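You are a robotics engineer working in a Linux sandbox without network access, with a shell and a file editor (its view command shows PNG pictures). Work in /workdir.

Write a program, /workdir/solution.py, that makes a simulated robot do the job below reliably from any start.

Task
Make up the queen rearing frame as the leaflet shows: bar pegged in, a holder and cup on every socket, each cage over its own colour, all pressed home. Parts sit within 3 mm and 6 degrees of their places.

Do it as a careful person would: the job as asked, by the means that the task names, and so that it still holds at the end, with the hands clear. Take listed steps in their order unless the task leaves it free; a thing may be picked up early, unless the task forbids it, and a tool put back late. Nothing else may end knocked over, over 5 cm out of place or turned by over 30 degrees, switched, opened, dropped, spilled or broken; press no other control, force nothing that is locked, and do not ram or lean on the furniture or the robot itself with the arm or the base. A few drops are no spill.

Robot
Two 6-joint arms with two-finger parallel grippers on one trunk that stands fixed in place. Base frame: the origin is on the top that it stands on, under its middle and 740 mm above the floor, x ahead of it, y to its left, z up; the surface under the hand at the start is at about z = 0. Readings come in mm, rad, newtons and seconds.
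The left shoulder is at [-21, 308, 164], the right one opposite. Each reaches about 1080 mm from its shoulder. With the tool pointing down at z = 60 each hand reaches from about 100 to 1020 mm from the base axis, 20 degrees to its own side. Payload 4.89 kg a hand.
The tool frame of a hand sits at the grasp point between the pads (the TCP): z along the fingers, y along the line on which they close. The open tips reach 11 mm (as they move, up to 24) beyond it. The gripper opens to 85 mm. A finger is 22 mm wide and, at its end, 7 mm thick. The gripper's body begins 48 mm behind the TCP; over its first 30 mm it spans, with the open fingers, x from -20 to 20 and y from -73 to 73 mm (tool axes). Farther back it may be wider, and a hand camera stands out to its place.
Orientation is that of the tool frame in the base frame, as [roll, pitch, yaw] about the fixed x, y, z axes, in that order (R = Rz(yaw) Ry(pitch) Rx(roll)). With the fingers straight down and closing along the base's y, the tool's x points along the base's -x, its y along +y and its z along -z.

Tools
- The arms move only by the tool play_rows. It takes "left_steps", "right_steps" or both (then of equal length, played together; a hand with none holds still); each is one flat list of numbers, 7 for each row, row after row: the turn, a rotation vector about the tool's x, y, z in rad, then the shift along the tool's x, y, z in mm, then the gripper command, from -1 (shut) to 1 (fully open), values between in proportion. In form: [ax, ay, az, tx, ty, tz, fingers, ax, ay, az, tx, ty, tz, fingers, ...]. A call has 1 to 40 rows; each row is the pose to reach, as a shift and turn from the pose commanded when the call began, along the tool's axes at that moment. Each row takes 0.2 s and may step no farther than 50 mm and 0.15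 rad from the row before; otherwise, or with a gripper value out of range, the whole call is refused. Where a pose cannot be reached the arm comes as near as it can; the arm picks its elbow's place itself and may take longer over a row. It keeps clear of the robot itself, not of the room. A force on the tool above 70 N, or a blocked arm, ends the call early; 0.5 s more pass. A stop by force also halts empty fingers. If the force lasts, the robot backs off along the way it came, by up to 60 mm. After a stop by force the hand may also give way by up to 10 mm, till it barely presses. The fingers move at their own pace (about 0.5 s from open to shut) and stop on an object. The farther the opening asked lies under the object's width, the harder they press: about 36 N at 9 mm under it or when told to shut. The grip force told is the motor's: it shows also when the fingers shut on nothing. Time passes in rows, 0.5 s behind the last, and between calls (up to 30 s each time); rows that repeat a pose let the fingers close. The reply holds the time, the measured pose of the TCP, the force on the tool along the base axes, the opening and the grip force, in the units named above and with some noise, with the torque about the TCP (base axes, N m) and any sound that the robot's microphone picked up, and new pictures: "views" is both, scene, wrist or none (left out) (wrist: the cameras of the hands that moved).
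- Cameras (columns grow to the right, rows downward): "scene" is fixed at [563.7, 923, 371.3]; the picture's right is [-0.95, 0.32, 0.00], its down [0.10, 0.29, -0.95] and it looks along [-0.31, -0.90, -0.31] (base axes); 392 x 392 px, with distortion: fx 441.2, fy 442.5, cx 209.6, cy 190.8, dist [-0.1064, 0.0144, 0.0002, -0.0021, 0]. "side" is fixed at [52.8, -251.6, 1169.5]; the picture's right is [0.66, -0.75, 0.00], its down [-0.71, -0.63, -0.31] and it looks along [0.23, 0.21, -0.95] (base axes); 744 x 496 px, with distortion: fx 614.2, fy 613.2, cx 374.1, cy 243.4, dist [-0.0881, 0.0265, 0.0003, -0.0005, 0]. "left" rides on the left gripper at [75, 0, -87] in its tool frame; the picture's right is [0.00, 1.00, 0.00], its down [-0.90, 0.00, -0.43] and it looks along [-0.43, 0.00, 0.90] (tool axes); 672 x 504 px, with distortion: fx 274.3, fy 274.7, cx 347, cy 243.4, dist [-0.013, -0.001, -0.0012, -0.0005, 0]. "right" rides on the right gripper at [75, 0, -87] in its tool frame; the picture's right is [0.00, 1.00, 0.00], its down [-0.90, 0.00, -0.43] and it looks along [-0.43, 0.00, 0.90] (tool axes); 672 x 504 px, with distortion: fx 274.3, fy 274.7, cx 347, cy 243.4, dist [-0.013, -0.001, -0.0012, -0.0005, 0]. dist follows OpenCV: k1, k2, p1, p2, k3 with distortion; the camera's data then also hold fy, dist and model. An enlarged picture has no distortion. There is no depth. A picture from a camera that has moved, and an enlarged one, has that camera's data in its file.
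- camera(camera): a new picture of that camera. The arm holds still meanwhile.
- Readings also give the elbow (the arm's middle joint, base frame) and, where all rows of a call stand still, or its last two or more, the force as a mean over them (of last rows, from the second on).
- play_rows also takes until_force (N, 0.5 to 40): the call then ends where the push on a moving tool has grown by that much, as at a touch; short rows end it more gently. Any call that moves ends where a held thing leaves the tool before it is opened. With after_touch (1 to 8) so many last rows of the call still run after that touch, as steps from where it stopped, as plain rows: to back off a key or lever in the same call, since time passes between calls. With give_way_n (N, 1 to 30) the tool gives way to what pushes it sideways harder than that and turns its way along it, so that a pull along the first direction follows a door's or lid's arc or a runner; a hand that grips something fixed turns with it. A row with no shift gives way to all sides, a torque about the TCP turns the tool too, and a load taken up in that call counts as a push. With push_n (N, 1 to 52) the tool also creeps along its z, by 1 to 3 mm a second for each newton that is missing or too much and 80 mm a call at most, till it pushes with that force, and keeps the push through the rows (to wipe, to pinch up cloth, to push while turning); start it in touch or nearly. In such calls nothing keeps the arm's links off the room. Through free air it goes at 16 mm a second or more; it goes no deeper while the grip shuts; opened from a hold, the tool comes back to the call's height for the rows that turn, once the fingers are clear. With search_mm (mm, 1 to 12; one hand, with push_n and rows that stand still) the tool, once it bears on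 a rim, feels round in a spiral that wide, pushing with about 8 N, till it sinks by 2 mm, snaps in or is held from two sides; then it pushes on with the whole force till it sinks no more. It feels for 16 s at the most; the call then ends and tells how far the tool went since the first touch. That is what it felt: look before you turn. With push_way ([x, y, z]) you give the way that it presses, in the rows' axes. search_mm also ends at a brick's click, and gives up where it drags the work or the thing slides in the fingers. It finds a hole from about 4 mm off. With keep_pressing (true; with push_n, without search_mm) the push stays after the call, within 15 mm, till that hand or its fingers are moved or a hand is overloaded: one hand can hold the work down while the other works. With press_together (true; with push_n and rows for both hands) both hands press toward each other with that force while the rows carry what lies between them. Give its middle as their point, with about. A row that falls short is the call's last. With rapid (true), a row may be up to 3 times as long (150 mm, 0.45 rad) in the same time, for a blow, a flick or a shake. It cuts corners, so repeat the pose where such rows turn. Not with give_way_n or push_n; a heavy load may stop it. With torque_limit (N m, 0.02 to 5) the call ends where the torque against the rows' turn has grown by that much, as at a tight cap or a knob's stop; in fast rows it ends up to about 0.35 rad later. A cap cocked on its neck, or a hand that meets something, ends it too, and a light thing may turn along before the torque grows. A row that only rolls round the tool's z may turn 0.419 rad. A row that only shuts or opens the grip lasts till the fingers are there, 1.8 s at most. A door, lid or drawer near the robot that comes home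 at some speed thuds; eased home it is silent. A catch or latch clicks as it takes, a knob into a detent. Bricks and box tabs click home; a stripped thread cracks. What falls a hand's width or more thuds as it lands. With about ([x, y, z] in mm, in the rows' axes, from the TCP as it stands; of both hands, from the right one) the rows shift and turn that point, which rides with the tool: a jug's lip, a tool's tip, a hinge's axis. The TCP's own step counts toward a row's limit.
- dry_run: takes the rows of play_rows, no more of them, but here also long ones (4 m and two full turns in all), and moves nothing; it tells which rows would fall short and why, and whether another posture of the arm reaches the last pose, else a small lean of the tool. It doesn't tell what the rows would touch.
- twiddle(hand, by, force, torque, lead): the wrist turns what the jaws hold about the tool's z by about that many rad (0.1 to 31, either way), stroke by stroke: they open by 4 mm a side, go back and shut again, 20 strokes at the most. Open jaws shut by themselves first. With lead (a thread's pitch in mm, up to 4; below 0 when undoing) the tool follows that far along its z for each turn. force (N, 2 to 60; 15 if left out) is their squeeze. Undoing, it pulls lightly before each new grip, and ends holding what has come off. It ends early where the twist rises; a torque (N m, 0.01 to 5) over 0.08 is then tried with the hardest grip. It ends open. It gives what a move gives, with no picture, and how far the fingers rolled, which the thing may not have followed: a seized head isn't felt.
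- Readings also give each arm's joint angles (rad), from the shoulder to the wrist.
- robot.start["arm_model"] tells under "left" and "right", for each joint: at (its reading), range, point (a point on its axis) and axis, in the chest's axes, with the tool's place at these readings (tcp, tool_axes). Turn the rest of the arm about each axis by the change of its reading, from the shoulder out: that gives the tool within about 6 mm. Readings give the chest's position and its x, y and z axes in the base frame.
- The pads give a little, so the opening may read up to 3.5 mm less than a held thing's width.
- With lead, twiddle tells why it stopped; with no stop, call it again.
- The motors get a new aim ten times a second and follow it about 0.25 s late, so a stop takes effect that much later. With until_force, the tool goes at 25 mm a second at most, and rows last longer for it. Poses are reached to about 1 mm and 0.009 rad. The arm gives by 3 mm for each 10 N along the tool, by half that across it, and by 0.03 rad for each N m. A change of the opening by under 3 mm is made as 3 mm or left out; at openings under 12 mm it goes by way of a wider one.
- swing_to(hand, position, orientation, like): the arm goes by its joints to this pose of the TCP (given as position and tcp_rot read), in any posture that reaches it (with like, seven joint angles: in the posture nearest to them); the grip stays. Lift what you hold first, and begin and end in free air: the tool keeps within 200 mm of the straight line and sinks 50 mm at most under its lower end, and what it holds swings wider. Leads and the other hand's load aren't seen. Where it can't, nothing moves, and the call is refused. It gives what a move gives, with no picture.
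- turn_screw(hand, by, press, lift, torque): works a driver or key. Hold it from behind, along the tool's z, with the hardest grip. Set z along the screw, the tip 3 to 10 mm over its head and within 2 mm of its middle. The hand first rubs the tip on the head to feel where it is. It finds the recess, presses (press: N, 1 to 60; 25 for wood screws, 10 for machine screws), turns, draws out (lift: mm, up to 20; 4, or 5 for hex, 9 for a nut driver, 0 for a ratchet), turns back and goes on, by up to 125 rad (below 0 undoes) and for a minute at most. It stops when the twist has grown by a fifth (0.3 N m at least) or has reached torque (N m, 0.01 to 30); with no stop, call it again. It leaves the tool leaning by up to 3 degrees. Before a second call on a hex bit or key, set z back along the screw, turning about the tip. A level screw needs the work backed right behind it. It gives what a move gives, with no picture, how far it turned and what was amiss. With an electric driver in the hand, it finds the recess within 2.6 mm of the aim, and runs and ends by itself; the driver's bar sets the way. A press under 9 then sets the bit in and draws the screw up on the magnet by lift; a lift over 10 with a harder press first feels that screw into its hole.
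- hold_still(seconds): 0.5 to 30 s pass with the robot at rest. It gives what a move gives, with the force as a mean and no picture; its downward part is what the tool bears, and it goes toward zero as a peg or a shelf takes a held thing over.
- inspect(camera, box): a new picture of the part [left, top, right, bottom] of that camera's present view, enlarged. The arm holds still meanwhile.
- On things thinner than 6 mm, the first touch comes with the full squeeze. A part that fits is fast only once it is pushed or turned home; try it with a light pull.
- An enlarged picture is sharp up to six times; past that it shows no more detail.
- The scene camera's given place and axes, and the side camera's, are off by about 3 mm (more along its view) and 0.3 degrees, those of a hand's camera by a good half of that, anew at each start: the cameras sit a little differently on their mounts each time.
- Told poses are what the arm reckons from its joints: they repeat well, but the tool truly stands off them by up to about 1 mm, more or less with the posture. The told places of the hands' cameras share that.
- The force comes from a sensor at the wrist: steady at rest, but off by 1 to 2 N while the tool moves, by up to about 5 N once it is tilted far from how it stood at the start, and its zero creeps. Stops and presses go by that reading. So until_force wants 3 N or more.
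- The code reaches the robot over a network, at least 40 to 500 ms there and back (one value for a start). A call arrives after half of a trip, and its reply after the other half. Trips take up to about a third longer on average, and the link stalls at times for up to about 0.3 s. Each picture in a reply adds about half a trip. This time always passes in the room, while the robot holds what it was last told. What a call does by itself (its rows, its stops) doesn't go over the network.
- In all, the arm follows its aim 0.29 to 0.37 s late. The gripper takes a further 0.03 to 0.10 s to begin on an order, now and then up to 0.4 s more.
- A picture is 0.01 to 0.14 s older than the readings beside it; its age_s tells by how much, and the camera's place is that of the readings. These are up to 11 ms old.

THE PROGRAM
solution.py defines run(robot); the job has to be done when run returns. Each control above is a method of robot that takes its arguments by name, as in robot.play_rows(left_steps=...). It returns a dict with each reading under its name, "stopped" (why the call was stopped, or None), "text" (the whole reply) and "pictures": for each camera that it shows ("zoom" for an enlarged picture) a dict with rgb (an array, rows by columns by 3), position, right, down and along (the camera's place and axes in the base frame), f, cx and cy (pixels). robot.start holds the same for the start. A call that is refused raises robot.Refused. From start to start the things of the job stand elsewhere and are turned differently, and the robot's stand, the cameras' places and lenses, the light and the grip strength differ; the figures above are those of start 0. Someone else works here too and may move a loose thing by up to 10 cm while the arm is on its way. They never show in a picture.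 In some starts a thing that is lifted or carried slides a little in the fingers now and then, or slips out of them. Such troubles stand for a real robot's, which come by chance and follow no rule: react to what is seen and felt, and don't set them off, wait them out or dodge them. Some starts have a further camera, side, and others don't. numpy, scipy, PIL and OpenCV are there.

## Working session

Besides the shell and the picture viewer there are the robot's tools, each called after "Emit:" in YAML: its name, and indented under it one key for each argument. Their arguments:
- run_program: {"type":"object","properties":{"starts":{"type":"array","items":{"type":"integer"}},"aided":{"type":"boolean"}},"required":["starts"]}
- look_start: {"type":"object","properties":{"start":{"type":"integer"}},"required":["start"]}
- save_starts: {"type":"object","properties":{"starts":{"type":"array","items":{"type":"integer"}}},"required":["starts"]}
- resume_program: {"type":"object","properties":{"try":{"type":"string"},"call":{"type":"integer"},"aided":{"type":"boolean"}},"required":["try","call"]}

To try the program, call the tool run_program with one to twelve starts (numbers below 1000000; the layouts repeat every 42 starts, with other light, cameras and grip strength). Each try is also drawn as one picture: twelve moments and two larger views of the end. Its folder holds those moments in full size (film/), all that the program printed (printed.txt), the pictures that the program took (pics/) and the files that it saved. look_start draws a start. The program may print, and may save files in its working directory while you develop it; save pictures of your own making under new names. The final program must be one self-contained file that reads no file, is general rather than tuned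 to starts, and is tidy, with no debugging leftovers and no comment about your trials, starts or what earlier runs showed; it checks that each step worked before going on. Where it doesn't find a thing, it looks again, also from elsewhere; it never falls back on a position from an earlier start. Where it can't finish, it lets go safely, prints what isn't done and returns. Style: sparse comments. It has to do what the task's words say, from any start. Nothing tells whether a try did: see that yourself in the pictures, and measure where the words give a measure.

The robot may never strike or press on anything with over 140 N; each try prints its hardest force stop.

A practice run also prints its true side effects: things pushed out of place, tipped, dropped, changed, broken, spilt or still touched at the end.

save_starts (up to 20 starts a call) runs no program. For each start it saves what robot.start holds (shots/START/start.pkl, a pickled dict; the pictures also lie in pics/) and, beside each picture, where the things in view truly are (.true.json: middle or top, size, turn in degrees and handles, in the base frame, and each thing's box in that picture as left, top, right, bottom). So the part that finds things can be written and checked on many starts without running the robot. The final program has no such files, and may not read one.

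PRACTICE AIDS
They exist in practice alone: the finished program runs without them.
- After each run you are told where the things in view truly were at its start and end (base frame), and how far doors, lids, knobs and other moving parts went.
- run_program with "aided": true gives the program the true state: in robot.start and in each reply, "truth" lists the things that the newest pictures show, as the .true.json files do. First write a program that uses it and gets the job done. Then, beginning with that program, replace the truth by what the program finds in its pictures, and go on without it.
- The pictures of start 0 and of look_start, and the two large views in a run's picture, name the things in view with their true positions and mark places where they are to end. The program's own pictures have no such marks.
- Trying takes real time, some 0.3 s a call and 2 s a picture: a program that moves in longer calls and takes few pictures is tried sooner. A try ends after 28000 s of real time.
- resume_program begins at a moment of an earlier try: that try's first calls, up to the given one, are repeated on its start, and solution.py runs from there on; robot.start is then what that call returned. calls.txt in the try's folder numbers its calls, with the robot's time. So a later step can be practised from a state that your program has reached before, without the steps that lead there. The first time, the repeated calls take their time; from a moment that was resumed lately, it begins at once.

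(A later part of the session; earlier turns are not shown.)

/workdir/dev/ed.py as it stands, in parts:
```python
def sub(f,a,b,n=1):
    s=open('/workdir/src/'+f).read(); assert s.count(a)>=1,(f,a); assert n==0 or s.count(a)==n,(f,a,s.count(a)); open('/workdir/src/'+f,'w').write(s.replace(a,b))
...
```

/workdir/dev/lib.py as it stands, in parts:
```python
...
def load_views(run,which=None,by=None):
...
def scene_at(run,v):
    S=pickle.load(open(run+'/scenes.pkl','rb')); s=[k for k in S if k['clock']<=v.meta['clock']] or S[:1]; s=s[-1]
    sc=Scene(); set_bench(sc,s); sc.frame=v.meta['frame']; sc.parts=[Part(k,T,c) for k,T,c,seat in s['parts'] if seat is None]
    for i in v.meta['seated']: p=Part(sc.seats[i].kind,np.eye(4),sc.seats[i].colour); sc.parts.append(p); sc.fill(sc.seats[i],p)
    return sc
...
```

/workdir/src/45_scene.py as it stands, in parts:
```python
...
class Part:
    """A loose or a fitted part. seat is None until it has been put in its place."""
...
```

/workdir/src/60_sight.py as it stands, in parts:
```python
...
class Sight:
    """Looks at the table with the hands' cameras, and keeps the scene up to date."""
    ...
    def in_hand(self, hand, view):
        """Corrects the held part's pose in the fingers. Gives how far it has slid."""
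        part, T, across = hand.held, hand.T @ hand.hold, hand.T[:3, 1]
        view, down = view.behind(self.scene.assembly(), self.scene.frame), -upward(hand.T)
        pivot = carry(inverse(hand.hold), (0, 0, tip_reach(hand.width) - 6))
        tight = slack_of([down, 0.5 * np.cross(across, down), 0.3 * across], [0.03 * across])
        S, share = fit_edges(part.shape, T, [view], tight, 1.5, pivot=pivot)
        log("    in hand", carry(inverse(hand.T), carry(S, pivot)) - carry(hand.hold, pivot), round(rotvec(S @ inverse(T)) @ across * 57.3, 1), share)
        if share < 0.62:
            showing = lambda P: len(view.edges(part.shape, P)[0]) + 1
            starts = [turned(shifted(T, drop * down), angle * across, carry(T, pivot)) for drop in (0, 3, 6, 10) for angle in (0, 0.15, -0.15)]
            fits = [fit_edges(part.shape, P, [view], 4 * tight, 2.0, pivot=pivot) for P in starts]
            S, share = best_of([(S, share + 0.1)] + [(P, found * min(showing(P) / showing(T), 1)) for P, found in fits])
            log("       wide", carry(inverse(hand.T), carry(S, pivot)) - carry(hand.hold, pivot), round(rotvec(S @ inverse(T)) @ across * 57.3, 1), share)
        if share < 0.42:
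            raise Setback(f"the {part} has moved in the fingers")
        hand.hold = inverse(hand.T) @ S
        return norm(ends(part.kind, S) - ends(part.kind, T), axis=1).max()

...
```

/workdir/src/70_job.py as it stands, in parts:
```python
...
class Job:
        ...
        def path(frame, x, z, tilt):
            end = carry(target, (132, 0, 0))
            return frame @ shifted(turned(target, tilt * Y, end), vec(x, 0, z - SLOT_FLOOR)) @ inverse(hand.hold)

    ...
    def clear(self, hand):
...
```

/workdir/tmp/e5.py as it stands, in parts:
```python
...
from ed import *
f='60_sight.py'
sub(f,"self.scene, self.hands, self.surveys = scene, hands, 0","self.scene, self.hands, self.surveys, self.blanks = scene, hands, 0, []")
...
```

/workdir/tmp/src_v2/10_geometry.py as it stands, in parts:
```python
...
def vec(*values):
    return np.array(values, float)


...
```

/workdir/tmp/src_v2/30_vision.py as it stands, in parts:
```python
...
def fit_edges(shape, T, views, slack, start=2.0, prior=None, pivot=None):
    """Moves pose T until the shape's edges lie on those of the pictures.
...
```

```bash
cd /workdir && cat dev/lib.py dev/show.py dev/l.sh dev/log.py dev/ed.py; ls runs | tail -20
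```

```text
import glob,pickle,json,os,sys
def log(*a): pass
def keep(*a): pass
for _f in sorted(glob.glob('/workdir/src/*.py')): exec(compile(open(_f).read(),_f,'exec'))
np.set_printoptions(precision=2,suppress=True,linewidth=180)
def overlay(view,items,gam=0.75,up=1):
    im=((view.rgb[:,:,::-1]/255.)**gam*255).astype('u1').copy()
    if up!=1: im=cv2.resize(im,None,fx=up,fy=up,interpolation=cv2.INTER_CUBIC)
    for sh,T in items:
        _,px,n,_=view.edges(sh,T)
        if not len(px): continue
        off,st=view.nearest_edges(px,n,2.0)
        for p,o,s in zip(px,off,st):
            p=(p+0.5)*up-0.5
            cv2.circle(im,(int(p[0]*8),int(p[1]*8)),8,(0,255,0) if s>0.3 and abs(o)<1.5 else (255,0,255),-1,cv2.LINE_AA,3)
    return im
def tile(ims,cols,out,w=None):
    if w: ims=[cv2.resize(i,(w,int(i.shape[0]*w/i.shape[1])),interpolation=cv2.INTER_AREA) for i in ims]
    h=max(i.shape[0] for i in ims); w=max(i.shape[1] for i in ims)
    ims=[np.pad(i,((0,h-i.shape[0]),(0,w-i.shape[1]),(0,0))) for i in ims]
    while len(ims)%cols: ims.append(ims[0]*0)
    cv2.imwrite(out,np.vstack([np.hstack(ims[i:i+cols]) for i in range(0,len(ims),cols)]))
def label(im,t,y=16):
    cv2.putText(im,str(t),(4,y),0,0.55,(0,0,0),3); cv2.putText(im,str(t),(4,y),0,0.55,(0,255,255),1); return im
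NOMINAL=pose((74.5,0,-88.5),axes_along(vec(-0.4305,0,0.9026),vec(-0.9,0,-0.43)))
def pview(f):
    p=pickle.load(open(f,'rb')); v=View(p); v.tool=v.told@inverse(NOMINAL); return v
def lview(f):
    d=pickle.load(open(f,'rb'))
    t=d['told']; v=View(dict(rgb=d['rgb'],f=d['f'],cx=d['centre'][0],cy=d['centre'][1],position=t[:3,3],along=t[:3,2],down=t[:3,1]),d['tool'],d.get('mount',np.eye(4)),[(hand_shape(d.get('w',85)),d['tool'])])
    v.meta=d; return v
def jview(f):
    d=json.load(open(f[:-4]+'.json')); d['rgb']=cv2.imread(f)[:,:,::-1].copy(); v=View(d); v.tool=v.told@inverse(NOMINAL); return v
def load_views(run,which=None,by=None):
    log=pickle.load(open(f'{run}/views.pkl','rb')); files=sorted(glob.glob(f'{run}/pics/*.json'),key=lambda f:int(os.path.basename(f).split('_')[0]))
    js=[json.load(open(f)) for f in files]; out=[]; k=0
    for i,m in enumerate(log):
        j=k
        while j<len(js) and not (norm(np.subtract(js[j]['position'],m['told'][:3,3]))<0.06 and abs(js[j]['f']-m['f'])<0.06 and abs(js[j]['cx']-m['centre'][0])<0.06): j+=1
        if j==len(js): out.append(None); continue
        k=j+1
        if (which is not None and i not in which) or (by and m['by'] not in by): out.append(None); continue
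        d=dict(js[j]); d['rgb']=cv2.imread(files[j][:-5]+'.png')[:,:,::-1].copy()
        v=View(d,m['tool'],m['mount'],[(hand_shape(m['w']),m['tool'])]); v.robot=np.vstack(LIMB[m['hand']].balls(m['q'][m['hand']])[:2]+LIMB[OTHER[m['hand']]].balls(m['q'][OTHER[m['hand']]])+[rod((0,0,20),(-100,0,500),48)]); v.meta=m; v.number=i; v.file=files[j]; out.append(v)
    return [v for v in out if v is not None]
def truth_of(start):
    th={}
    for f in glob.glob(f'/workdir/shots/{start%42 if start>43 else start}/pics/*.true.json'):
        for t in json.load(open(f))['things']: th[(t['name'],tuple(t['centre']))]=t
    return list(th.values())

START=pickle.load(open('/workdir/shots/0/start.pkl','rb'))
LIMB={n:Limb(START['arm_model'][n],vec(*START['chest position'])) for n in('left','right')}; OTHER={'left':'right','right':'left'}
def chart_image(ov):
    ov.chart=Chart(*ov.corners,1.5); a,b=0,1e-9
    for v in ov.views:
        w=ov.chart.weight(v,ov.scene.ground(v),ov.z)[...,None]; a=a+w*ov.chart.warp(v,v.rgb,ov.z); b=b+w
    return (a/b).astype('u1')[:,:,::-1].copy()
def draw_on(chart,im,hulls,col):
    for h in hulls: cv2.polylines(im,[cv2.convexHull((((h[:,:2]-chart.low)/chart.cell)[:,::-1]*8).astype('i4'))],True,col,1,cv2.LINE_AA,3)
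class FakeRobot:
    start=START
    def camera(self,camera): return {'pictures':START['pictures']}
def fake_hands(sc):
    L,R=Hand(FakeRobot(),'left',sc),Hand(FakeRobot(),'right',sc); L.other,R.other=R,L
    for H in(L,R): H.q=H.home; H.T=H.limb.tool(H.home)
    return L,R
def seat_all(sc,n):
    for s in sc.seats[:n]:
        s.part=Part(s.kind,np.eye(4),s.colour); s.part.seat=s; sc.parts.append(s.part)
    sc.move_frame(sc.frame)
def scene_at(run,v):
    S=pickle.load(open(run+'/scenes.pkl','rb')); s=[k for k in S if k['clock']<=v.meta['clock']] or S[:1]; s=s[-1]
    sc=Scene(); set_bench(sc,s); sc.frame=v.meta['frame']; sc.parts=[Part(k,T,c) for k,T,c,seat in s['parts'] if seat is None]
    for i in v.meta['seated']: p=Part(sc.seats[i].kind,np.eye(4),sc.seats[i].colour); sc.parts.append(p); sc.fill(sc.seats[i],p)
    return sc
def show(run,ns,out='tmp/a.png',cols=2,w=560,plain=False):
    ims=[]
    for v in load_views(run,ns):
        m=v.meta; sc=scene_at(run,v); items=[(sc.assembly('frame','bar','holder','cup','cage'),sc.frame)]
        held=[(SHAPES[m['held'][0]],v.tool@m['held'][1])] if m['held'] else []
        items+=[(p.shape,p.T) for p in sc.loose()] if not held else []
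        ims.append(label(overlay(v,[] if plain else items+held,0.6),v.number))
    tile(ims,cols,out,w)

def set_bench(sc,s):
    sc.bench=s['bench']; sc.easel=s.get('easel',sc.bench@pose(160*X))
    sc.mats=dict(zip(MATS,s.get('mats',[sc.bench@pose(y*Y) for y in MAT_PLACES])))
def scene_of(run,k=0):
    s=pickle.load(open(f'/workdir/runs/{run}/scenes.pkl','rb'))[k]; sc=Scene(); set_bench(sc,s); sc.frame=s['frame']
    sc.parts=[Part(k,T,c) for k,T,c,seat in s['parts'] if seat is None]
    for k,T,c,i in s['parts']:
        if i is not None: p=Part(k,T,c); sc.parts.append(p); sc.fill(sc.seats[i],p)
    return sc
import sys; sys.path.insert(0,'/workdir/dev')
from lib import *
run=glob.glob("/workdir/runs/"+sys.argv[1]+("" if "start" in sys.argv[1] else "*"))[0]; a=[x for x in sys.argv[2:] if x!='p']; ns=[int(x) for x in a]
show(run,ns,cols=2 if len(ns)<5 else 3,w=560 if len(ns)<5 else 420,plain='p' in sys.argv)
#!/bin/bash
# l.sh run start from to
awk -v a=$3 -v b=$4 '$1+0>=a && $1+0<=b' /workdir/runs/$1_start$2/log.txt | grep -v "${5:-   push}" | awk '/^ *[0-9]+ +view/{v=v" v"$3; next} {print $0 v; v=""}' | tr -s ' ' | cut -c1-190
import pickle,time,sys,traceback
np.set_printoptions(precision=1,suppress=True,linewidth=220,legacy='1.25')
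_clock=[0,0]; _views=[]; _f=open('log.txt','w'); _kept=[]
import resource
def log(*a):
    if a and a[0]=='SEAT': a+=('MB',resource.getrusage(0).ru_maxrss//1024,'cpu',int(time.process_time()))
    print('%4d'%_clock[0],*[('%.2f'%x if isinstance(x,float) else x) for x in a],file=_f,flush=True)
def keep(sc):
    _kept.append(dict(clock=_clock[0],bench=sc.bench,easel=sc.easel,mats=[sc.mats[m] for m in MATS],frame=sc.frame,parts=[(p.kind,p.T,p.colour,sc.seats.index(p.seat) if p.seat else None) for p in sc.parts])); pickle.dump(_kept,open('scenes.pkl','wb'))
_call=Hand.call
def _c(self,control,**k):
    r=_call(self,control,**k); _clock[0]=r.get('clock',_clock[0]); _clock[1]+=1
    if r.get('heard') and r['heard']!='snap': log('      HEARD',r['heard'])
    return r
Hand.call=_c
_view=Hand.view
def _rec(self,*a,**k):
    v=_view(self,*a,**k); by=sys._getframe(1).f_code.co_name
    _views.append(dict(told=v.told,f=v.f,centre=v.centre,tool=v.tool,mount=self.mount,w=self.width,hand=self.name,q={self.name:self.q,self.other.name:self.other.q},by=by,clock=_clock[0],call=_clock[1],frame=self.scene.frame,
        held=self.held and (self.held.kind,self.hold),seated=[i for i,s in enumerate(self.scene.seats) if s.part]))
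    pickle.dump(_views,open('views.pkl','wb')); v.number=len(_views)-1
    if by not in('sweep',): log('        view',v.number,by,'call',_clock[1])
    return v
Hand.view=_rec
_run=run
def run(robot):
    try: _run(robot)
    except BaseException: log(traceback.format_exc()); raise
    finally:
        import resource; log('cpu',time.process_time(),'MB',resource.getrusage(0).ru_maxrss//1024)
def sub(f,a,b,n=1):
    s=open('/workdir/src/'+f).read(); assert s.count(a)>=1,(f,a); assert n==0 or s.count(a)==n,(f,a,s.count(a)); open('/workdir/src/'+f,'w').write(s.replace(a,b))
def fn(f,name,new,indent='    '):
    """replace def `name` (up to the next def/class at the same or lower indent)"""
    import re
    s=open('/workdir/src/'+f).read(); m=list(re.finditer(r'^%sdef %s\('%(indent,name),s,re.M)); assert len(m)==1,(f,name,len(m)); i=m[0].start()
    e=re.search(r'\n\n+(?=%s(def |@)|\S)'%indent,s[i:]); j=i+e.start()+1 if e else len(s)
    open('/workdir/src/'+f,'w').write(s[:i]+new.strip('\n')+'\n'+s[j:] if new.strip() else s[:i]+s[j:].lstrip('\n'))
022_start0
023_start0
024_start0
025_start0
026_start33
027_start33
028_start0
029_start0
029_start12
029_start2
029_start20
029_start33
030_start12
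030_start14
030_start20
030_start3
030_start33
030_start40
030_start6
030_start8
```

```bash
cd /workdir && dev/l.sh 030 40 1480 2000 | head -150
```

```text
1484 plug [0.3 0.3 1.7] 9.01
1491 frame [-0.4 -0.3 0.1] 0.11 0.61 v186
1491 stands [-0.4 0.1 1. ] 0.00 0.76
1507 PRESS cage -0.00 25.00 snap
1509 SEAT the cage on green 1 MB 262 cpu 148
1509 direct 2.88
1509 pick green cage [ 501.8 -202.8 19.9] [ 0. -1. 0.] right tool [-0. 0.6 -0.8] hold [ 0.8 -0. -0.6] [-36. 0. 48.] open 9.00 short 0
1516 follow [-1.9 -0.8 -0.2] 0.30 0.79 v187
1522 follow [-0.2 0.6 -0.1] 0.10 0.67 v188
1531 grip [-0.1 0. -0.1] 23.70 [ 0.5 -0.8 1.8]
1538 in hand [ 0.3 0.3 -0.1] -0.30 0.75 v189
1538 frame [-0.5 -0.4 0.1] -0.26 0.70 v190
1545 in hand [0.1 0.1 0.3] 0.10 0.72 v191
1545 frame [ 0. 0.3 -0.1] 0.12 0.83
1562 plug [0.2 0.1 1.8] 8.67
1569 frame [ 0.4 0.4 -0. ] -0.02 0.78 v192
1569 stands [ 0.3 -0.1 2.2] 0.00 0.71
1584 PRESS cage 0.20 16.70 snap
1586 SEAT the cage on red 1 MB 262 cpu 155
1586 direct 10.65
1586 pick red cage [483.8 24.2 11.8] [-1. -0.1 0. ] left tool [ 0.5 0. -0.9] hold [ 0.9 -0. -0.5] [-11. -0. 25.4] open 9.00 short 0
1602 follow [ 0.3 0.1 -0.2] 0.10 0.69 v193
1608 follow [ 0.1 -0.1 0.1] 0.00 0.57 v194
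1617 grip [0.5 0. 0.4] 22.30 [ 0.1 -1.4 0.2]
1624 in hand [-0.7 0.1 0.6] -1.50 0.41 v195
1624 wide [ 0.2 0.2 -0.1] -3.20 0.71
1624 frame [ 0.6 0.6 -0. ] 0.12 0.74 v196
1629 in hand [ 0. 0.3 -0.2] 0.10 0.69 v197
1629 frame [ 0. -0.1 -0. ] 0.07 0.84 v198
1636 in hand [ 0.1 -0.7 0.2] 0.00 0.68 v199
1636 frame [-0.3 0.1 -0.4] -0.16 0.75
1654 plug [-0.2 -0.5 1.1] 10.73
1661 frame [-0.2 -0.2 -0.4] -0.03 0.75 v200
1661 stands [-0. 0.2 2.2] 0.20 0.18
1666 frame [-0. -0.6 -0.2] 0.17 0.67 v201
1666 stands [-0.4 0.1 0.4] 0.50 0.10
1674 HEARD pop
1674 frame [ 0.5 -0.7 -0.4] -0.44 0.72 v202
1674 stands [-0.7 -0.1 -0.1] 0.70 0.16
1674 SETBACK the red cage is not in its place
1674 SEAT the cage on red 2 MB 262 cpu 170
1681 frame [-0.2 -0.2 -0.4] 0.21 0.67 v203
1681 stands [-0.4 0.2 0.4] 0.40 0.10
1689 frame [ 0.1 -0.3 -0.2] -0.04 0.63 v204
1689 stands [-0.7 -0.1 0.4] 0.60 0.15
1701 patch white [239. 168.] 83 [('holder', 0.0, 0.0), ('cage', 0.0, 0.0)] v205 v206 v207 v208
1708 patch white [389. 135.] 217 [('holder', 0.08, 0.06), ('cage', 0.0, 0.0)] v209 v210
1716 patch white [156. 56.] 187 [('holder', 0.0, 0.0), ('cage', 0.0, 0.0)] v211 v212
1722 patch white [227. 25.] 242 [('holder', 0.0, 0.0), ('cage', 0.0, 0.0)] v213 v214
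1729 patch red [188. -31.] 1830 [('cage', 0.0, 0.0)] v215 v216
1734 HEARD thud
1769 survey: frame [300.2 80.9 0. ] 0.72
1784 frame [-0.1 -0.5 -0.4] 0.18 0.75 v241 v242
1784 mat [380. 435.2 0. ] -0.13 0.59
1784 mat [ 361.3 -206.3 0. ] 0.14 0.60
1800 patch white [173. 136.] 68 [('holder', 0.0, 0.0), ('cage', 0.0, 0.0)] v243 v244
1809 patch red [273. 9.] 762 [('cage', 0.49, 0.75)] v245 v246
1809 -> red cage [272.8 8.7 11.2] [-0.9 -0.5 0. ]
1809 direct 2.73
1809 pick red cage [272.8 8.7 11.2] [-0.9 -0.5 0. ] right tool [ 0.6 0.3 -0.7] hold [ 0.7 -0. -0.7] [-29.2 -0. 50. ] open 9.00 short 0
1826 follow [-0.1 -0.3 0.4] 0.70 0.70 v247
1831 follow [-0.2 0.1 0.4] 0.10 0.78 v248
1840 grip [-0.1 0. 0.4] 23.70 [ 0.5 -2.4 3.2]
1846 short [299. 95.3 202.6] [ 1.1 0.6 1.1 1.1 2. -0.4] [289.8 68.3 257.6] [1. 0.1 1.7 1.9 1.9 0. ] 3
1846 SETBACK the right arm did not arrive: it fell short
1877 patch white [372. -12.] 34 [('holder', 0.0, 0.0), ('cage', 0.0, 0.0)] v249 v250 v251 v252
1883 patch white [437. -6.] 299 [('holder', 0.0, 0.0), ('cage', 0.0, 0.0)] v253 v254
1889 patch red [274. 9.] 717 [('cage', 0.75, 0.95)] v255 v256
1889 -> red cage [273.3 8.9 11.4] [-0.9 -0.5 0. ]
1889 SEAT the cage on red 4 MB 263 cpu 197
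1889 direct 2.76
1889 pick red cage [273.3 8.9 11.4] [-0.9 -0.5 0. ] right tool [ 0.6 0.3 -0.7] hold [ 0.7 0. -0.7] [-29.2 -0. 50. ] open 9.00 short 0
1899 follow [ 0. -0.1 0.3] 0.10 0.70 v257
1904 follow [-0.2 -0.2 0. ] 0.00 0.77 v258
1913 grip [0.4 0. 0.3] 23.70 [ 0.2 -2.3 3. ]
1920 in hand [-0.3 0.4 -0.1] 0.60 0.76 v259
1920 frame [-0.2 -0.8 -0.2] -0.14 0.69 v260
1928 in hand [-0. -0.3 -0. ] -0.50 0.81 v261
1928 frame [ 0.2 -0.1 0. ] 0.13 0.66
1945 plug [-0. 0.5 1.4] 9.16
1952 frame [ 0.6 -0.1 -0.3] -0.04 0.78 v262
1952 stands [-0.2 0.1 1.7] 0.10 0.72
1968 PRESS cage 0.30 25.90 snap
1970 SEAT the cage on yellow 1 MB 263 cpu 206
1970 direct 2.76
1970 pick yellow cage [ 431.3 -197.2 20. ] [ 0.8 -0.6 -0. ] right tool [-0.5 0.5 -0.7] hold [-0.7 -0. -0.7] [29.2 0. 50. ] open 9.00 short 0
1979 follow [-0.6 -0.8 0. ] 0.20 0.86 v263
1985 follow [-0. -0.1 -0.1] 0.20 0.88 v264
1993 grip [-0.1 0. -0.7] 23.20 [0.1 0.4 1.4]
```

```bash
cd /workdir && python3 dev/show.py 030_start40 193 197 200 201 202 204 p
```

```text
(no output)
```

View /workdir/tmp/a.png

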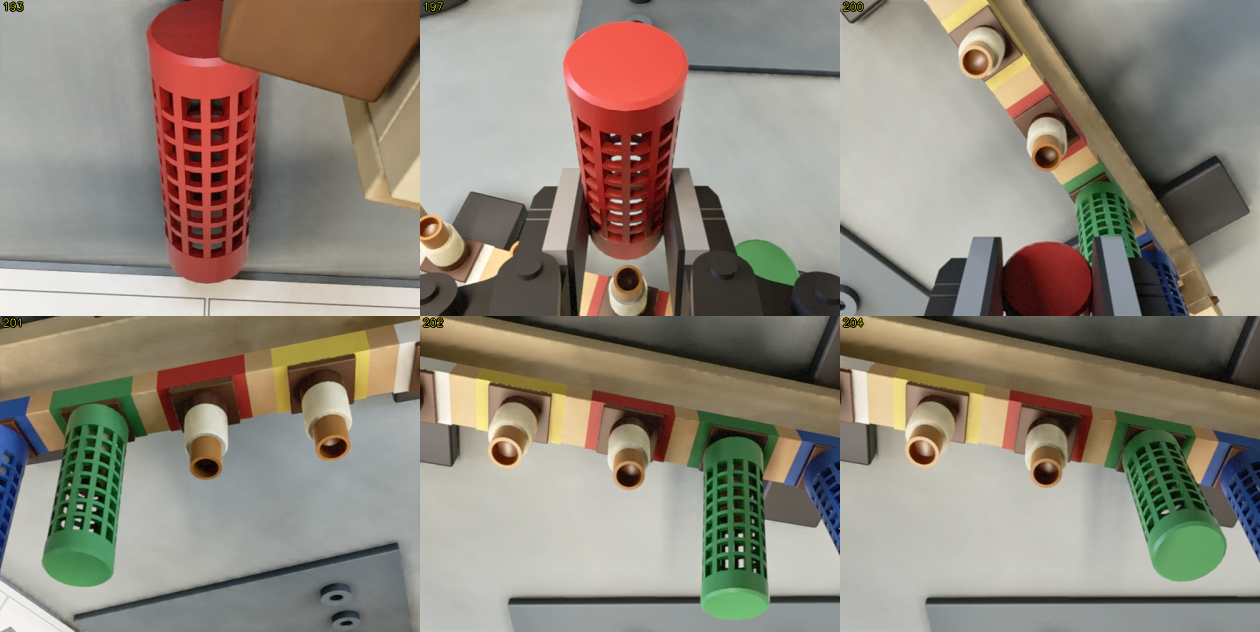

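```bash
cd /workdir && cat tmp/t28.py | head -30; python3 tmp/t28.py 'runs/030*' 2>&1 | cut -c1-200 | head -70
```

```text
import re,glob,sys
import numpy as np
for f in sorted(glob.glob(sys.argv[1]+'/log.txt')):
    kind=None; view=None; L=open(f).read().split('\n'); shares={}
    for i,l in enumerate(L):
        m=re.search(r'pick (\w+ )?(\w+) \[',l)
        if m: kind=m.group(2)
        m=re.search(r'view (\d+) (\w+)',l)
        if m: view=m.group(1),m.group(2)
        m=re.search(r'(in hand|wide) \[(.*?)\] (\S+) (\S+)',l)
        if m:
            d=np.array(m.group(2).split(),float); a=float(m.group(3)); s=float(m.group(4))
            if m.group(1)=='in hand': shares.setdefault(kind,[]).append(s); first=(d,a,s)
            if np.linalg.norm(d)>1.2 or abs(a)>3 or s<0.45: print(f.split('/')[1],l[:4],kind,view,m.group(1),d,a,s)
    print('  ',{k:(round(min(v),2),round(np.median(v),2)) for k,v in shares.items()})
030_start12  477 peg ('89', 'aim') wide [-0.8  0.   3.9] -1.8 0.63
030_start12  959 holder ('177', 'aim') in hand [-0.6  0.  -0.5] 1.7 0.42
030_start12  959 holder ('177', 'aim') wide [-0.1  0.2 -1.5] -3.1 0.74
   {'bar': (0.57, np.float64(0.59)), 'peg': (0.52, np.float64(0.59)), 'holder': (0.42, np.float64(0.74)), 'cup': (0.57, np.float64(0.62)), 'cage': (0.53, np.float64(0.74))}
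030_start14 1373 cup ('170', 'aim') in hand [-0.1 -0.4  1.2] 0.4 0.66
   {'bar': (0.69, np.float64(0.7)), 'peg': (0.58, np.float64(0.66)), 'holder': (0.6, np.float64(0.72)), 'cup': (0.49, np.float64(0.62)), 'cage': (0.65, np.float64(0.69))}
030_start20  319 bar ('76', 'aim') in hand [ 0.5  0.2 -1.5] 0.6 0.62
030_start20  319 bar ('76', 'aim') wide [ 0.5  0.2 -1.5] 0.6 0.72
030_start20 1040 cup ('146', 'aim') in hand [-0.2  0.   1.3] 0.2 0.65
   {'bar': (0.62, np.float64(0.7)), 'peg': (0.64, np.float64(0.67)), 'holder': (0.66, np.float64(0.68)), 'cup': (0.46, np.float64(0.52)), 'cage': (0.57, np.float64(0.64))}
030_start3  402 peg ('82', 'sight_in') wide [-2.1 -0.4  2.8] -0.9 0.65
030_start3  602 peg ('110', 'aim') in hand [0.1 0.1 0.5] 0.6 0.39
030_start3  602 peg ('110', 'aim') wide [-2.1  0.2  5.6] -0.6 0.6
030_start3 1188 holder ('205', 'aim') in hand [0.3 0.2 0.3] 2.3 0.37
030_start3 1188 holder ('205', 'aim') wide [0.5 0.3 0.8] 3.1 0.84
   {'bar': (0.69, np.float64(0.7)), 'peg': (0.39, np.float64(0.62)), 'holder': (0.37, np.float64(0.78)), 'cup': (0.51, np.float64(0.58)), 'cage': (0.68, np.float64(0.72))}
030_start33  756 holder ('138', 'sight_in') wide [-1.8 -0.5  2.1] 2.6 0.67
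   {'bar': (0.73, np.float64(0.74)), 'peg': (0.63, np.float64(0.7)), 'holder': (0.55, np.float64(0.78)), 'cup': (0.52, np.float64(0.67)), 'cage': (0.67, np.float64(0.72))}
030_start40  329 bar ('78', 'aim') in hand [-0.2  0.1  1.7] 0.2 0.74
030_start40  338 bar ('82', 'sight_in') wide [ 0.1 -0.2  2.5] 0.4 0.74
030_start40 1280 cup ('167', 'sight_in') in hand [ 0.1 -0.1  0.3] 0.5 0.26
030_start40 1280 cup ('167', 'sight_in') wide [-0.4  0.1  2.8] 0.5 0.57
030_start40 1624 cage ('195', 'aim') in hand [-0.7  0.1  0.6] -1.5 0.41
030_start40 1624 cage ('195', 'aim') wide [ 0.2  0.2 -0.1] -3.2 0.71
   {'bar': (0.62, np.float64(0.74)), 'peg': (0.57, np.float64(0.64)), 'holder': (0.67, np.float64(0.73)), 'cup': (0.26, np.float64(0.56)), 'cage': (0.41, np.float64(0.75))}
030_start6 1412 cup ('216', 'aim') in hand [ 0.3 -0.  -0.3] 4.2 0.65
   {'bar': (0.73, np.float64(0.73)), 'peg': (0.63, np.float64(0.67)), 'holder': (0.68, np.float64(0.75)), 'cup': (0.54, np.float64(0.6)), 'cage': (0.45, np.float64(0.7))}
030_start8  513 peg ('97', 'sight_in') wide [-2.8 -0.   4.6] -2.9 0.69
030_start8  769 holder ('147', 'aim') in hand [0.2 0.  0. ] -1.9 0.33
030_start8  769 holder ('147', 'aim') wide [-0.5  0.1 -1.9] 0.7 0.78
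   {'bar': (0.73, np.float64(0.74)), 'peg': (0.53, np.float64(0.57)), 'holder': (0.33, np.float64(0.74)), 'cup': (0.54, np.float64(0.6)), 'cage': (0.63, np.float64(0.7))}
```

```bash
cd /workdir && cat tmp/t29.py; dev/l.sh 030 3 330 720 | head -90
```

```text
import sys; sys.path.insert(0,'/workdir/dev')
from lib import *
ims=[]
for run,ns in (('029_start0',[168]),('029_start12',[495,501,91]),('029_start2',[76,141]),('029_start20',[209,244,194])):
    for v in load_views('runs/'+run,ns):
        m=v.meta; sc=scene_at('runs/'+run,v); S,T=SHAPES[m['held'][0]],v.tool@m['held'][1]
        im=overlay(v.behind(sc.assembly(),sc.frame),[(S,T)],0.6)
        px=v.project(np.vstack(hulls_of(S,T)))[0]; c=px.mean(0); h=max(np.ptp(px,axis=0).max()*0.75,90)
        M=np.array([[420/2/h,0,210-c[0]*420/2/h],[0,420/2/h,210-c[1]*420/2/h]])
        ims.append(label(cv2.warpAffine(im,M,(420,420)),run[9:]+' '+str(v.number)))
tile(ims,3,'tmp/a.png')
 332 bar [ 4.2 -1.9 -0.1] [ 1.4 -0.4 -0.2]
 335 bar [ 2.8 -1.4 0.6] [-0.6 0.4 0.1]
 338 bar [-0.2 -0.2 0. ] [-1.1 0.6 -0.1]
 356 frame [0.1 0.3 0.2] -0.02 0.94 v77
 356 stands [-0. -0.4 1.1] 0.90 0.55
 371 PRESS bar -0.50 14.40 
 373 SEAT the peg at the white end 1 MB 261 cpu 47
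 373 direct 5.28
 373 pick peg [339.4 183.7 14.3] [-1. -0.2 -0. ] left tool [ 0. 0. -1.] hold [ 1. 0. -0.] [-54. 0. 19.] open 9.00 short 0
 375 follow [0.1 0.2 0.1] 0.30 0.69 v78
 381 follow [ 0.2 -0.3 0. ] 0.20 0.67 v79
 389 grip [-0.7 -0. 0.3] 14.00 [0.2 0.3 0. ]
 395 in hand [-0. -0.2 0.1] -0.10 0.57 v80
 395 wide [-0. -0.2 0.1] -0.10 0.67
 395 frame [-1.7 1.1 -0. ] -0.07 0.78 v81
 402 in hand [-0.1 -0.4 0.4] -0.10 0.55 v82
 402 wide [-2.1 -0.4 2.8] -0.90 0.65
 402 frame [-0.1 0.5 -0.1] -0.01 0.82 v83
 415 frame [-0.2 -1.3 0.2] -0.19 0.75 v84 v85
 415 peg short 37.20
 423 frame [-0.2 -1. 0.1] -0.29 0.67 v86 v87
 423 peg short 36.21
 430 frame [-0.3 -0.7 0.1] -0.14 0.52 v88 v89
 430 peg short 34.38
 436 frame [ 0.1 -0.9 0.1] -0.53 0.66 v90 v91
 436 peg short 36.13
 441 in hand [-0.2 0.7 -0.3] -0.00 0.71 v92
 441 frame [ 0. -0.2 0.1] -0.28 0.77 v93
 453 frame [ 0. -0.9 0.2] -0.46 0.77 v94 v95
 453 peg short 37.24
 461 frame [-0.3 -1.1 0.1] -0.29 0.72 v96 v97
 461 peg short 35.95
 468 frame [-0.3 -0.4 0. ] -0.10 0.50 v98 v99
 468 peg short 33.56
 476 frame [ 0.2 -0.7 0. ] -0.01 0.43 v100 v101
 476 peg short 31.18
 482 in hand [-0.2 -0. 0.1] -0.10 0.69 v102
 482 frame [-0.4 -0.1 0.1] 0.01 0.44 v103
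 514 frame [ 0.5 -0.6 -0. ] 0.04 0.37 v104 v105
 514 peg short -1.45
 529 frame [-1.1 -1.6 -0. ] -0.58 0.33 v106
 529 stands [ 2.6 3.1 -0.4] 1.20 0.50
 573 frame [-0.7 -1. 0.1] -1.69 0.95 v107
 573 stands [-0.3 0.4 -0.8] 0.90 0.56
 573 SEAT the peg at the blue end 1 MB 261 cpu 53
 573 direct 1.00
 573 pick peg [375.6 234.1 14.9] [-0.9 0.4 -0. ] left tool [ 0. 0. -1.] hold [ 1. -0. -0.] [-55.5 0. 19. ] open 9.00 short 0
 583 follow [-0.4 -0.3 0.1] 0.40 0.67 v108
 588 follow [ 0.7 -0.2 -0.5] 0.70 0.63 v109
 597 grip [-0.4 0. -0.7] 14.00 [-0.6 0. 0. ]
 602 in hand [0.1 0.1 0.5] 0.60 0.39 v110
 602 wide [-2.1 0.2 5.6] -0.60 0.60
 602 frame [ 0.4 0.1 -0.1] 0.04 0.82 v111
 605 in hand [-0.3 -0.4 -0.3] 0.10 0.63 v112
 605 frame [-0.1 0.3 -0.1] 0.05 0.80 v113
 610 in hand [-0. 0.1 0.5] -0.30 0.65 v114
 610 frame [ 0.4 0.2 -0. ] -0.08 0.89 v115
 622 frame [-0.9 -0.8 0.1] 0.36 0.79 v116 v117
 622 peg short 37.26
 630 frame [-0.4 -0.9 0.1] 0.27 0.70 v118 v119
 630 peg short 36.21
 637 frame [-0.3 -0.6 0. ] 0.22 0.53 v120 v121
 637 peg short 33.94
 642 frame [-0.8 0.1 0. ] 0.01 0.43 v122 v123
 642 peg short 31.56
 649 in hand [-0.3 0. 0. ] 0.10 0.62 v124
 649 frame [-0.2 -0.4 0.1] 0.16 0.53 v125
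 663 frame [-0.5 -0.3 0.1] 0.22 0.47 v126 v127
 663 peg short 32.85
 670 frame [-0.6 -0. 0.1] -0.12 0.43 v128 v129
 670 peg short 30.32
 678 frame [-0.2 0.1 -0.1] -0.29 0.37 v130 v131
 678 peg short 26.75
 705 frame [ 0.1 -0.2 0.1] -0.02 0.28 v132 v133
 711 frame [1.2 0.9 0. ] -0.30 0.13 v134
 711 SETBACK the frame is not where it was
```

```bash
cd /workdir && python3 dev/show.py 030_start3 82 110 114 116 && sed -i 's/xxx/xxx/' dev/show.py
```

```text
(no output)
```

View /workdir/tmp/a.png

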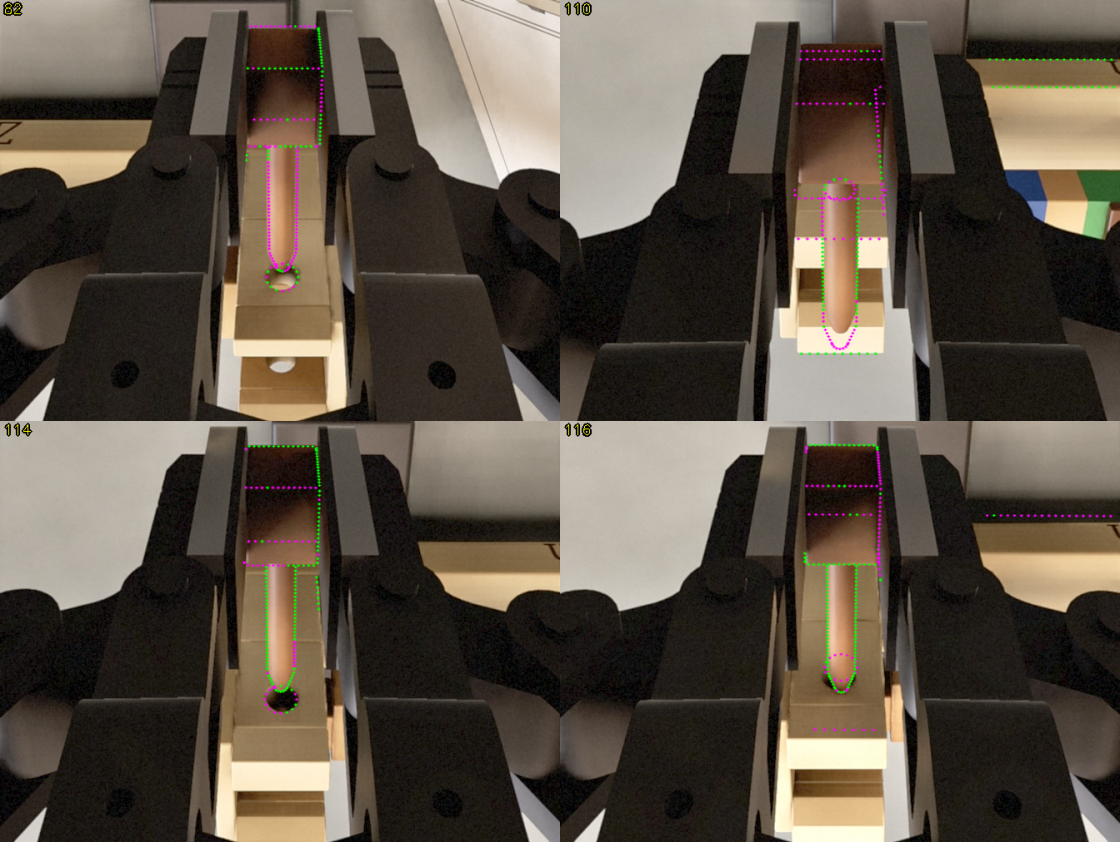

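```bash
cd /workdir && dev/l.sh 030 3 402 440 zzz | grep -v view | head -40; echo; dev/l.sh 030 3 610 665 zzz | head -40; echo; dev/l.sh 030 8 513 560 zzz | head -30;  echo; dev/l.sh 030 12 477 530 zzz | head -40
```

```text
 402 in hand [-0.1 -0.4 0.4] -0.10 0.55 v82
 402 wide [-2.1 -0.4 2.8] -0.90 0.65
 402 frame [-0.1 0.5 -0.1] -0.01 0.82 v83
 408 push 46.70 [0. 0. 0.] 14.00 
 410 push 43.00 [ 0.1 0.2 -0. ] 14.00 
 412 push 39.00 [0. 0.1 0.2] 14.00 
 413 push 36.80 [1.2 2.9 0.5] 14.00 
 415 frame [-0.2 -1.3 0.2] -0.19 0.75 v84 v85
 415 peg short 37.20
 419 push 38.10 [ 0.3 -0. -0.1] 14.00 
 421 push 35.90 [1.5 2.9 0.8] 14.00 
 423 frame [-0.2 -1. 0.1] -0.29 0.67 v86 v87
 423 peg short 36.21
 427 push 37.40 [ 0.1 0.3 -0.1] 14.00 
 429 push 34.60 [1.3 3.3 1. ] 14.00 
 430 frame [-0.3 -0.7 0.1] -0.14 0.52 v88 v89
 430 peg short 34.38
 434 push 35.50 [-0. 3.5 1. ] 14.00 
 436 frame [ 0.1 -0.9 0.1] -0.53 0.66 v90 v91
 436 peg short 36.13

 610 in hand [-0. 0.1 0.5] -0.30 0.65 v114
 610 frame [ 0.4 0.2 -0. ] -0.08 0.89 v115
 615 push 46.30 [0. 0. 0.] 14.00 
 617 push 42.70 [0.2 0.3 0.1] 14.00 
 619 push 39.00 [0. 0.4 0. ] 14.00 
 620 push 36.70 [1.4 3.1 1. ] 14.00 
 622 frame [-0.9 -0.8 0.1] 0.36 0.79 v116 v117
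 622 peg short 37.26
 626 push 38.40 [ 0.5 0.4 -0.2] 14.00 
 628 push 35.80 [1.2 3.2 0.8] 14.00 
 630 frame [-0.4 -0.9 0.1] 0.27 0.70 v118 v119
 630 peg short 36.21
 634 push 37.50 [ 0.2 0.4 -0.2] 14.00 
 636 push 34.00 [1.2 3. 0.8] 14.00 
 637 frame [-0.3 -0.6 0. ] 0.22 0.53 v120 v121
 637 peg short 33.94
 639 push 35.10 [ 0.4 0.3 -0.1] 14.00 
 641 push 32.50 [1.3 3.3 1.3] 14.00 
 642 frame [-0.8 0.1 0. ] 0.01 0.43 v122 v123
 642 peg short 31.56
 649 in hand [-0.3 0. 0. ] 0.10 0.62 v124
 649 frame [-0.2 -0.4 0.1] 0.16 0.53 v125
 654 push 46.40 [0. 0. 0.] 14.00 
 656 push 42.90 [ 0.2 0.1 -0.1] 14.00 
 658 push 39.00 [-0.2 0.2 -0.2] 14.00 
 659 push 36.00 [0. 0.6 0. ] 14.00 
 661 push 33.20 [1.1 2.8 0.5] 14.00 
 663 frame [-0.5 -0.3 0.1] 0.22 0.47 v126 v127
 663 peg short 32.85

 513 in hand [-0.1 -0. 0. ] -0.20 0.57 v97
 513 wide [-2.8 -0. 4.6] -2.90 0.69
 513 frame [-0.1 -0.6 -0.2] 0.13 0.76 v98
 520 push 46.30 [0. 0. 0.] 14.10 
 521 push 43.00 [ 0.1 -0.1 0. ] 14.10 
 523 push 39.20 [ 0.5 -0.6 -0.8] 14.10 
 524 push 36.80 [ 0. -4.1 0.7] 14.10 
 526 frame [-0.4 0.3 0. ] 0.19 0.74 v99 v100
 526 peg short 36.50
 530 push 37.90 [ 0.6 -0.6 -0.4] 14.10 
 532 push 35.20 [ 1.1 -3.2 0.3] 14.10 
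 534 frame [-0.3 0.8 0.1] 0.20 0.65 v101 v102
 534 peg short 35.26
 538 push 36.40 [ 0.3 -0.2 -0.3] 14.10 
 540 push 33.90 [ 0.6 -3.6 0.7] 14.10 
 541 frame [ 0.3 -0.1 -0. ] -0.41 0.49 v103 v104
 541 peg short 31.66
 546 push 32.50 [ 0.2 -0.1 -0.4] 14.10 
 547 push 29.40 [ 0.3 -0.6 -2.3] 14.10 
 549 push 25.90 [ 0.9 -1.6 -2.7] 14.10 
 551 push 25.20 [ 0.5 -1.7 -1.4] 14.10 
 552 push 24.40 [ 1. -0.6 -0.9] 14.10 
 554 push 20.90 [ 0.7 -0.8 -1.5] 14.10 
 555 push 17.60 [ 0.2 -0.3 -0.6] 14.10 
 557 push 13.50 [ 0.3 -0.8 -0.6] 14.10 
 559 push 9.80 [ 0.2 -0.1 -2.1] 14.10 
 560 push 6.80 [ 0.4 -0.8 -1.4] 14.10 

 477 in hand [0.2 0. 0.5] 0.90 0.53 v89
 477 wide [-0.8 0. 3.9] -1.80 0.63
 477 frame [-0.4 0.2 -0. ] -0.00 0.74 v90
 480 in hand [-0.1 -0.2 0.3] -0.10 0.57 v91
 480 wide [-0.1 -0.2 0.3] -0.10 0.67
 480 frame [-0.1 -0.2 -0.1] -0.01 0.76 v92
 488 in hand [0. 0.1 0.3] -0.10 0.68 v93
 488 frame [ 0.4 0.6 -0.1] 0.11 0.84 v94
 494 push 46.30 [0. 0. 0.] 14.00 
 496 push 43.10 [-0.1 0. -0.3] 14.00 
 498 push 39.70 [-0.2 -0.1 0.1] 14.00 
 499 push 36.40 [-0.7 2.7 0.6] 14.00 
 501 frame [-0.4 -1.1 0.1] 0.36 0.73 v95 v96
 501 peg short 37.15
 506 push 37.90 [ 0.3 0.2 -0.5] 14.00 
 508 push 35.20 [-0.4 3.1 0.5] 14.00 
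 509 frame [ 0.3 -1.1 0.2] 0.17 0.62 v97 v98
 509 peg short 35.48
 512 push 36.70 [-0.1 0.3 0. ] 14.00 
 513 push 34.50 [-0. 2.9 0.6] 14.00 
 515 frame [-0.2 -0.5 0.1] -0.12 0.42 v99 v100
 515 peg short 33.43
 520 push 34.30 [-0.2 -0.3 -0.2] 14.00 
 522 push 31.50 [0.8 2.3 0.2] 14.00 
 524 frame [-0.2 -0. 0. ] -0.17 0.37 v101 v102
 524 peg short 29.99
 530 in hand [-0.2 0. -0.4] 0.10 0.64 v103
 530 frame [ 0.6 -0.3 0. ] -0.15 0.42 v104
```

```bash
cd /workdir && cat > tmp/t35.py <<'E'
import sys; sys.path.insert(0,'/workdir/dev')
from lib import *
import lib,types
L=[]
lib.log=lambda *a: L.append(a)
for run in sorted(glob.glob('runs/'+sys.argv[1])):
    log_=pickle.load(open(run+'/views.pkl','rb'))
    ns=[i for i,m in enumerate(log_) if m['held'] and m['by'] in('aim','sight_in') and m['f']>300 and (len(sys.argv)<3 or m['held'][0]==sys.argv[2])]
    hold=None; last=-9; stats={}
    for n in ns:
        v=load_views(run,[n])
        if not v: continue
        v=v[0]; m=v.meta; sc=scene_at(run,v)
        if log_[n-1]['by']=='follow' or hold is None: hold=first=m['held'][1]
        H=types.SimpleNamespace(held=Part(m['held'][0],np.eye(4)),T=v.tool,hold=hold,width=m['w'])
        L.clear()
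        try: slid=Sight(sc,[]).in_hand(H,v); err=''
        except Setback as e: slid=-1; err=str(e)
        hold=H.hold
        stats.setdefault(m['held'][0],[]).append(L[-1][-1])
        if abs(slid)>1.3 or err or L[-1][-1]<0.48: print(run[5:],n,m['held'][0],m['by'],round(slid,1),err,*[(l[1].round(1).tolist(),float(l[2]),round(float(l[3]),2)) for l in L])
    print('  ',{k:(round(float(min(v)),2),round(float(np.median(v)),2)) for k,v in stats.items()},flush=True)
E
cp -r src tmp/src_v3
python3 - <<'E'
import sys; sys.path.insert(0,'dev')
from ed import *
sub('60_sight.py','''            fits = [fit_edges(part.shape, P, [view], 4 * tight, 2.0, pivot=pivot) for P in starts]''','''            fits = [fit_edges(part.shape, P, [view], tight * vec(4, 1, 1, 4)[:, None], 2.0, pivot=pivot) for P in starts]''')
E
time python3 tmp/t35.py '030*' peg; time python3 tmp/t35.py '029*' peg
```

```text
030_start12 89 peg aim 1.4  ([0.2, 0.0, 0.5], 0.9, 0.53) ([0.2, 0.0, 0.5], 0.9, 0.63)
   {'peg': (0.57, 0.66)}
   {'peg': (0.64, 0.69)}
030_start20 99 peg sight_in 1.4  ([0.0, 0.2, 0.1], 1.3, 0.67)
   {'peg': (0.64, 0.68)}
030_start3 104 peg sight_in 5.6  ([-0.1, -0.1, -0.2], -0.8, 0.35) ([-0.6, 0.6, 1.9], -7.8, 0.61)
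030_start3 110 peg aim 3.2  ([0.1, 0.1, 0.5], 0.6, 0.39) ([0.1, 0.1, 3.1], 0.1, 0.56)
   {'peg': (0.56, 0.64)}
030_start33 82 peg sight_in 3.0  ([-0.2, -0.1, -0.6], -2.5, 0.64)
   {'peg': (0.63, 0.69)}
030_start40 90 peg sight_in 1.4  ([-0.4, 0.4, -0.6], -0.6, 0.59) ([-0.4, 0.4, -0.6], -0.6, 0.69)
   {'peg': (0.64, 0.68)}
030_start6 140 peg sight_in 3.0  ([-0.2, 0.0, -0.2], -2.9, 0.55) ([-0.2, 0.0, -0.2], -2.9, 0.65)
   {'peg': (0.63, 0.67)}
030_start8 84 peg aim 1.9  ([0.3, 0.3, 0.8], 1.0, 0.56) ([0.3, 0.3, 0.8], 1.0, 0.66)
   {'peg': (0.62, 0.66)}
029_start0 84 peg sight_in 2.5  ([-0.2, -0.1, -0.3], -2.4, 0.76)
   {'peg': (0.65, 0.67)}
   {'peg': (0.54, 0.62)}
   {'peg': (0.62, 0.72)}
029_start20 105 peg sight_in 3.1  ([-0.2, -0.2, -0.3], -2.8, 0.68)
   {'peg': (0.63, 0.71)}
029_start33 102 peg sight_in 3.0  ([-0.3, 0.0, -0.4], -2.6, 0.72)
   {'peg': (0.65, 0.69)}
real	0m21.322s
user	0m20.286s
sys	0m0.303s

real	0m4.933s
user	0m4.973s
sys	0m0.144s
```

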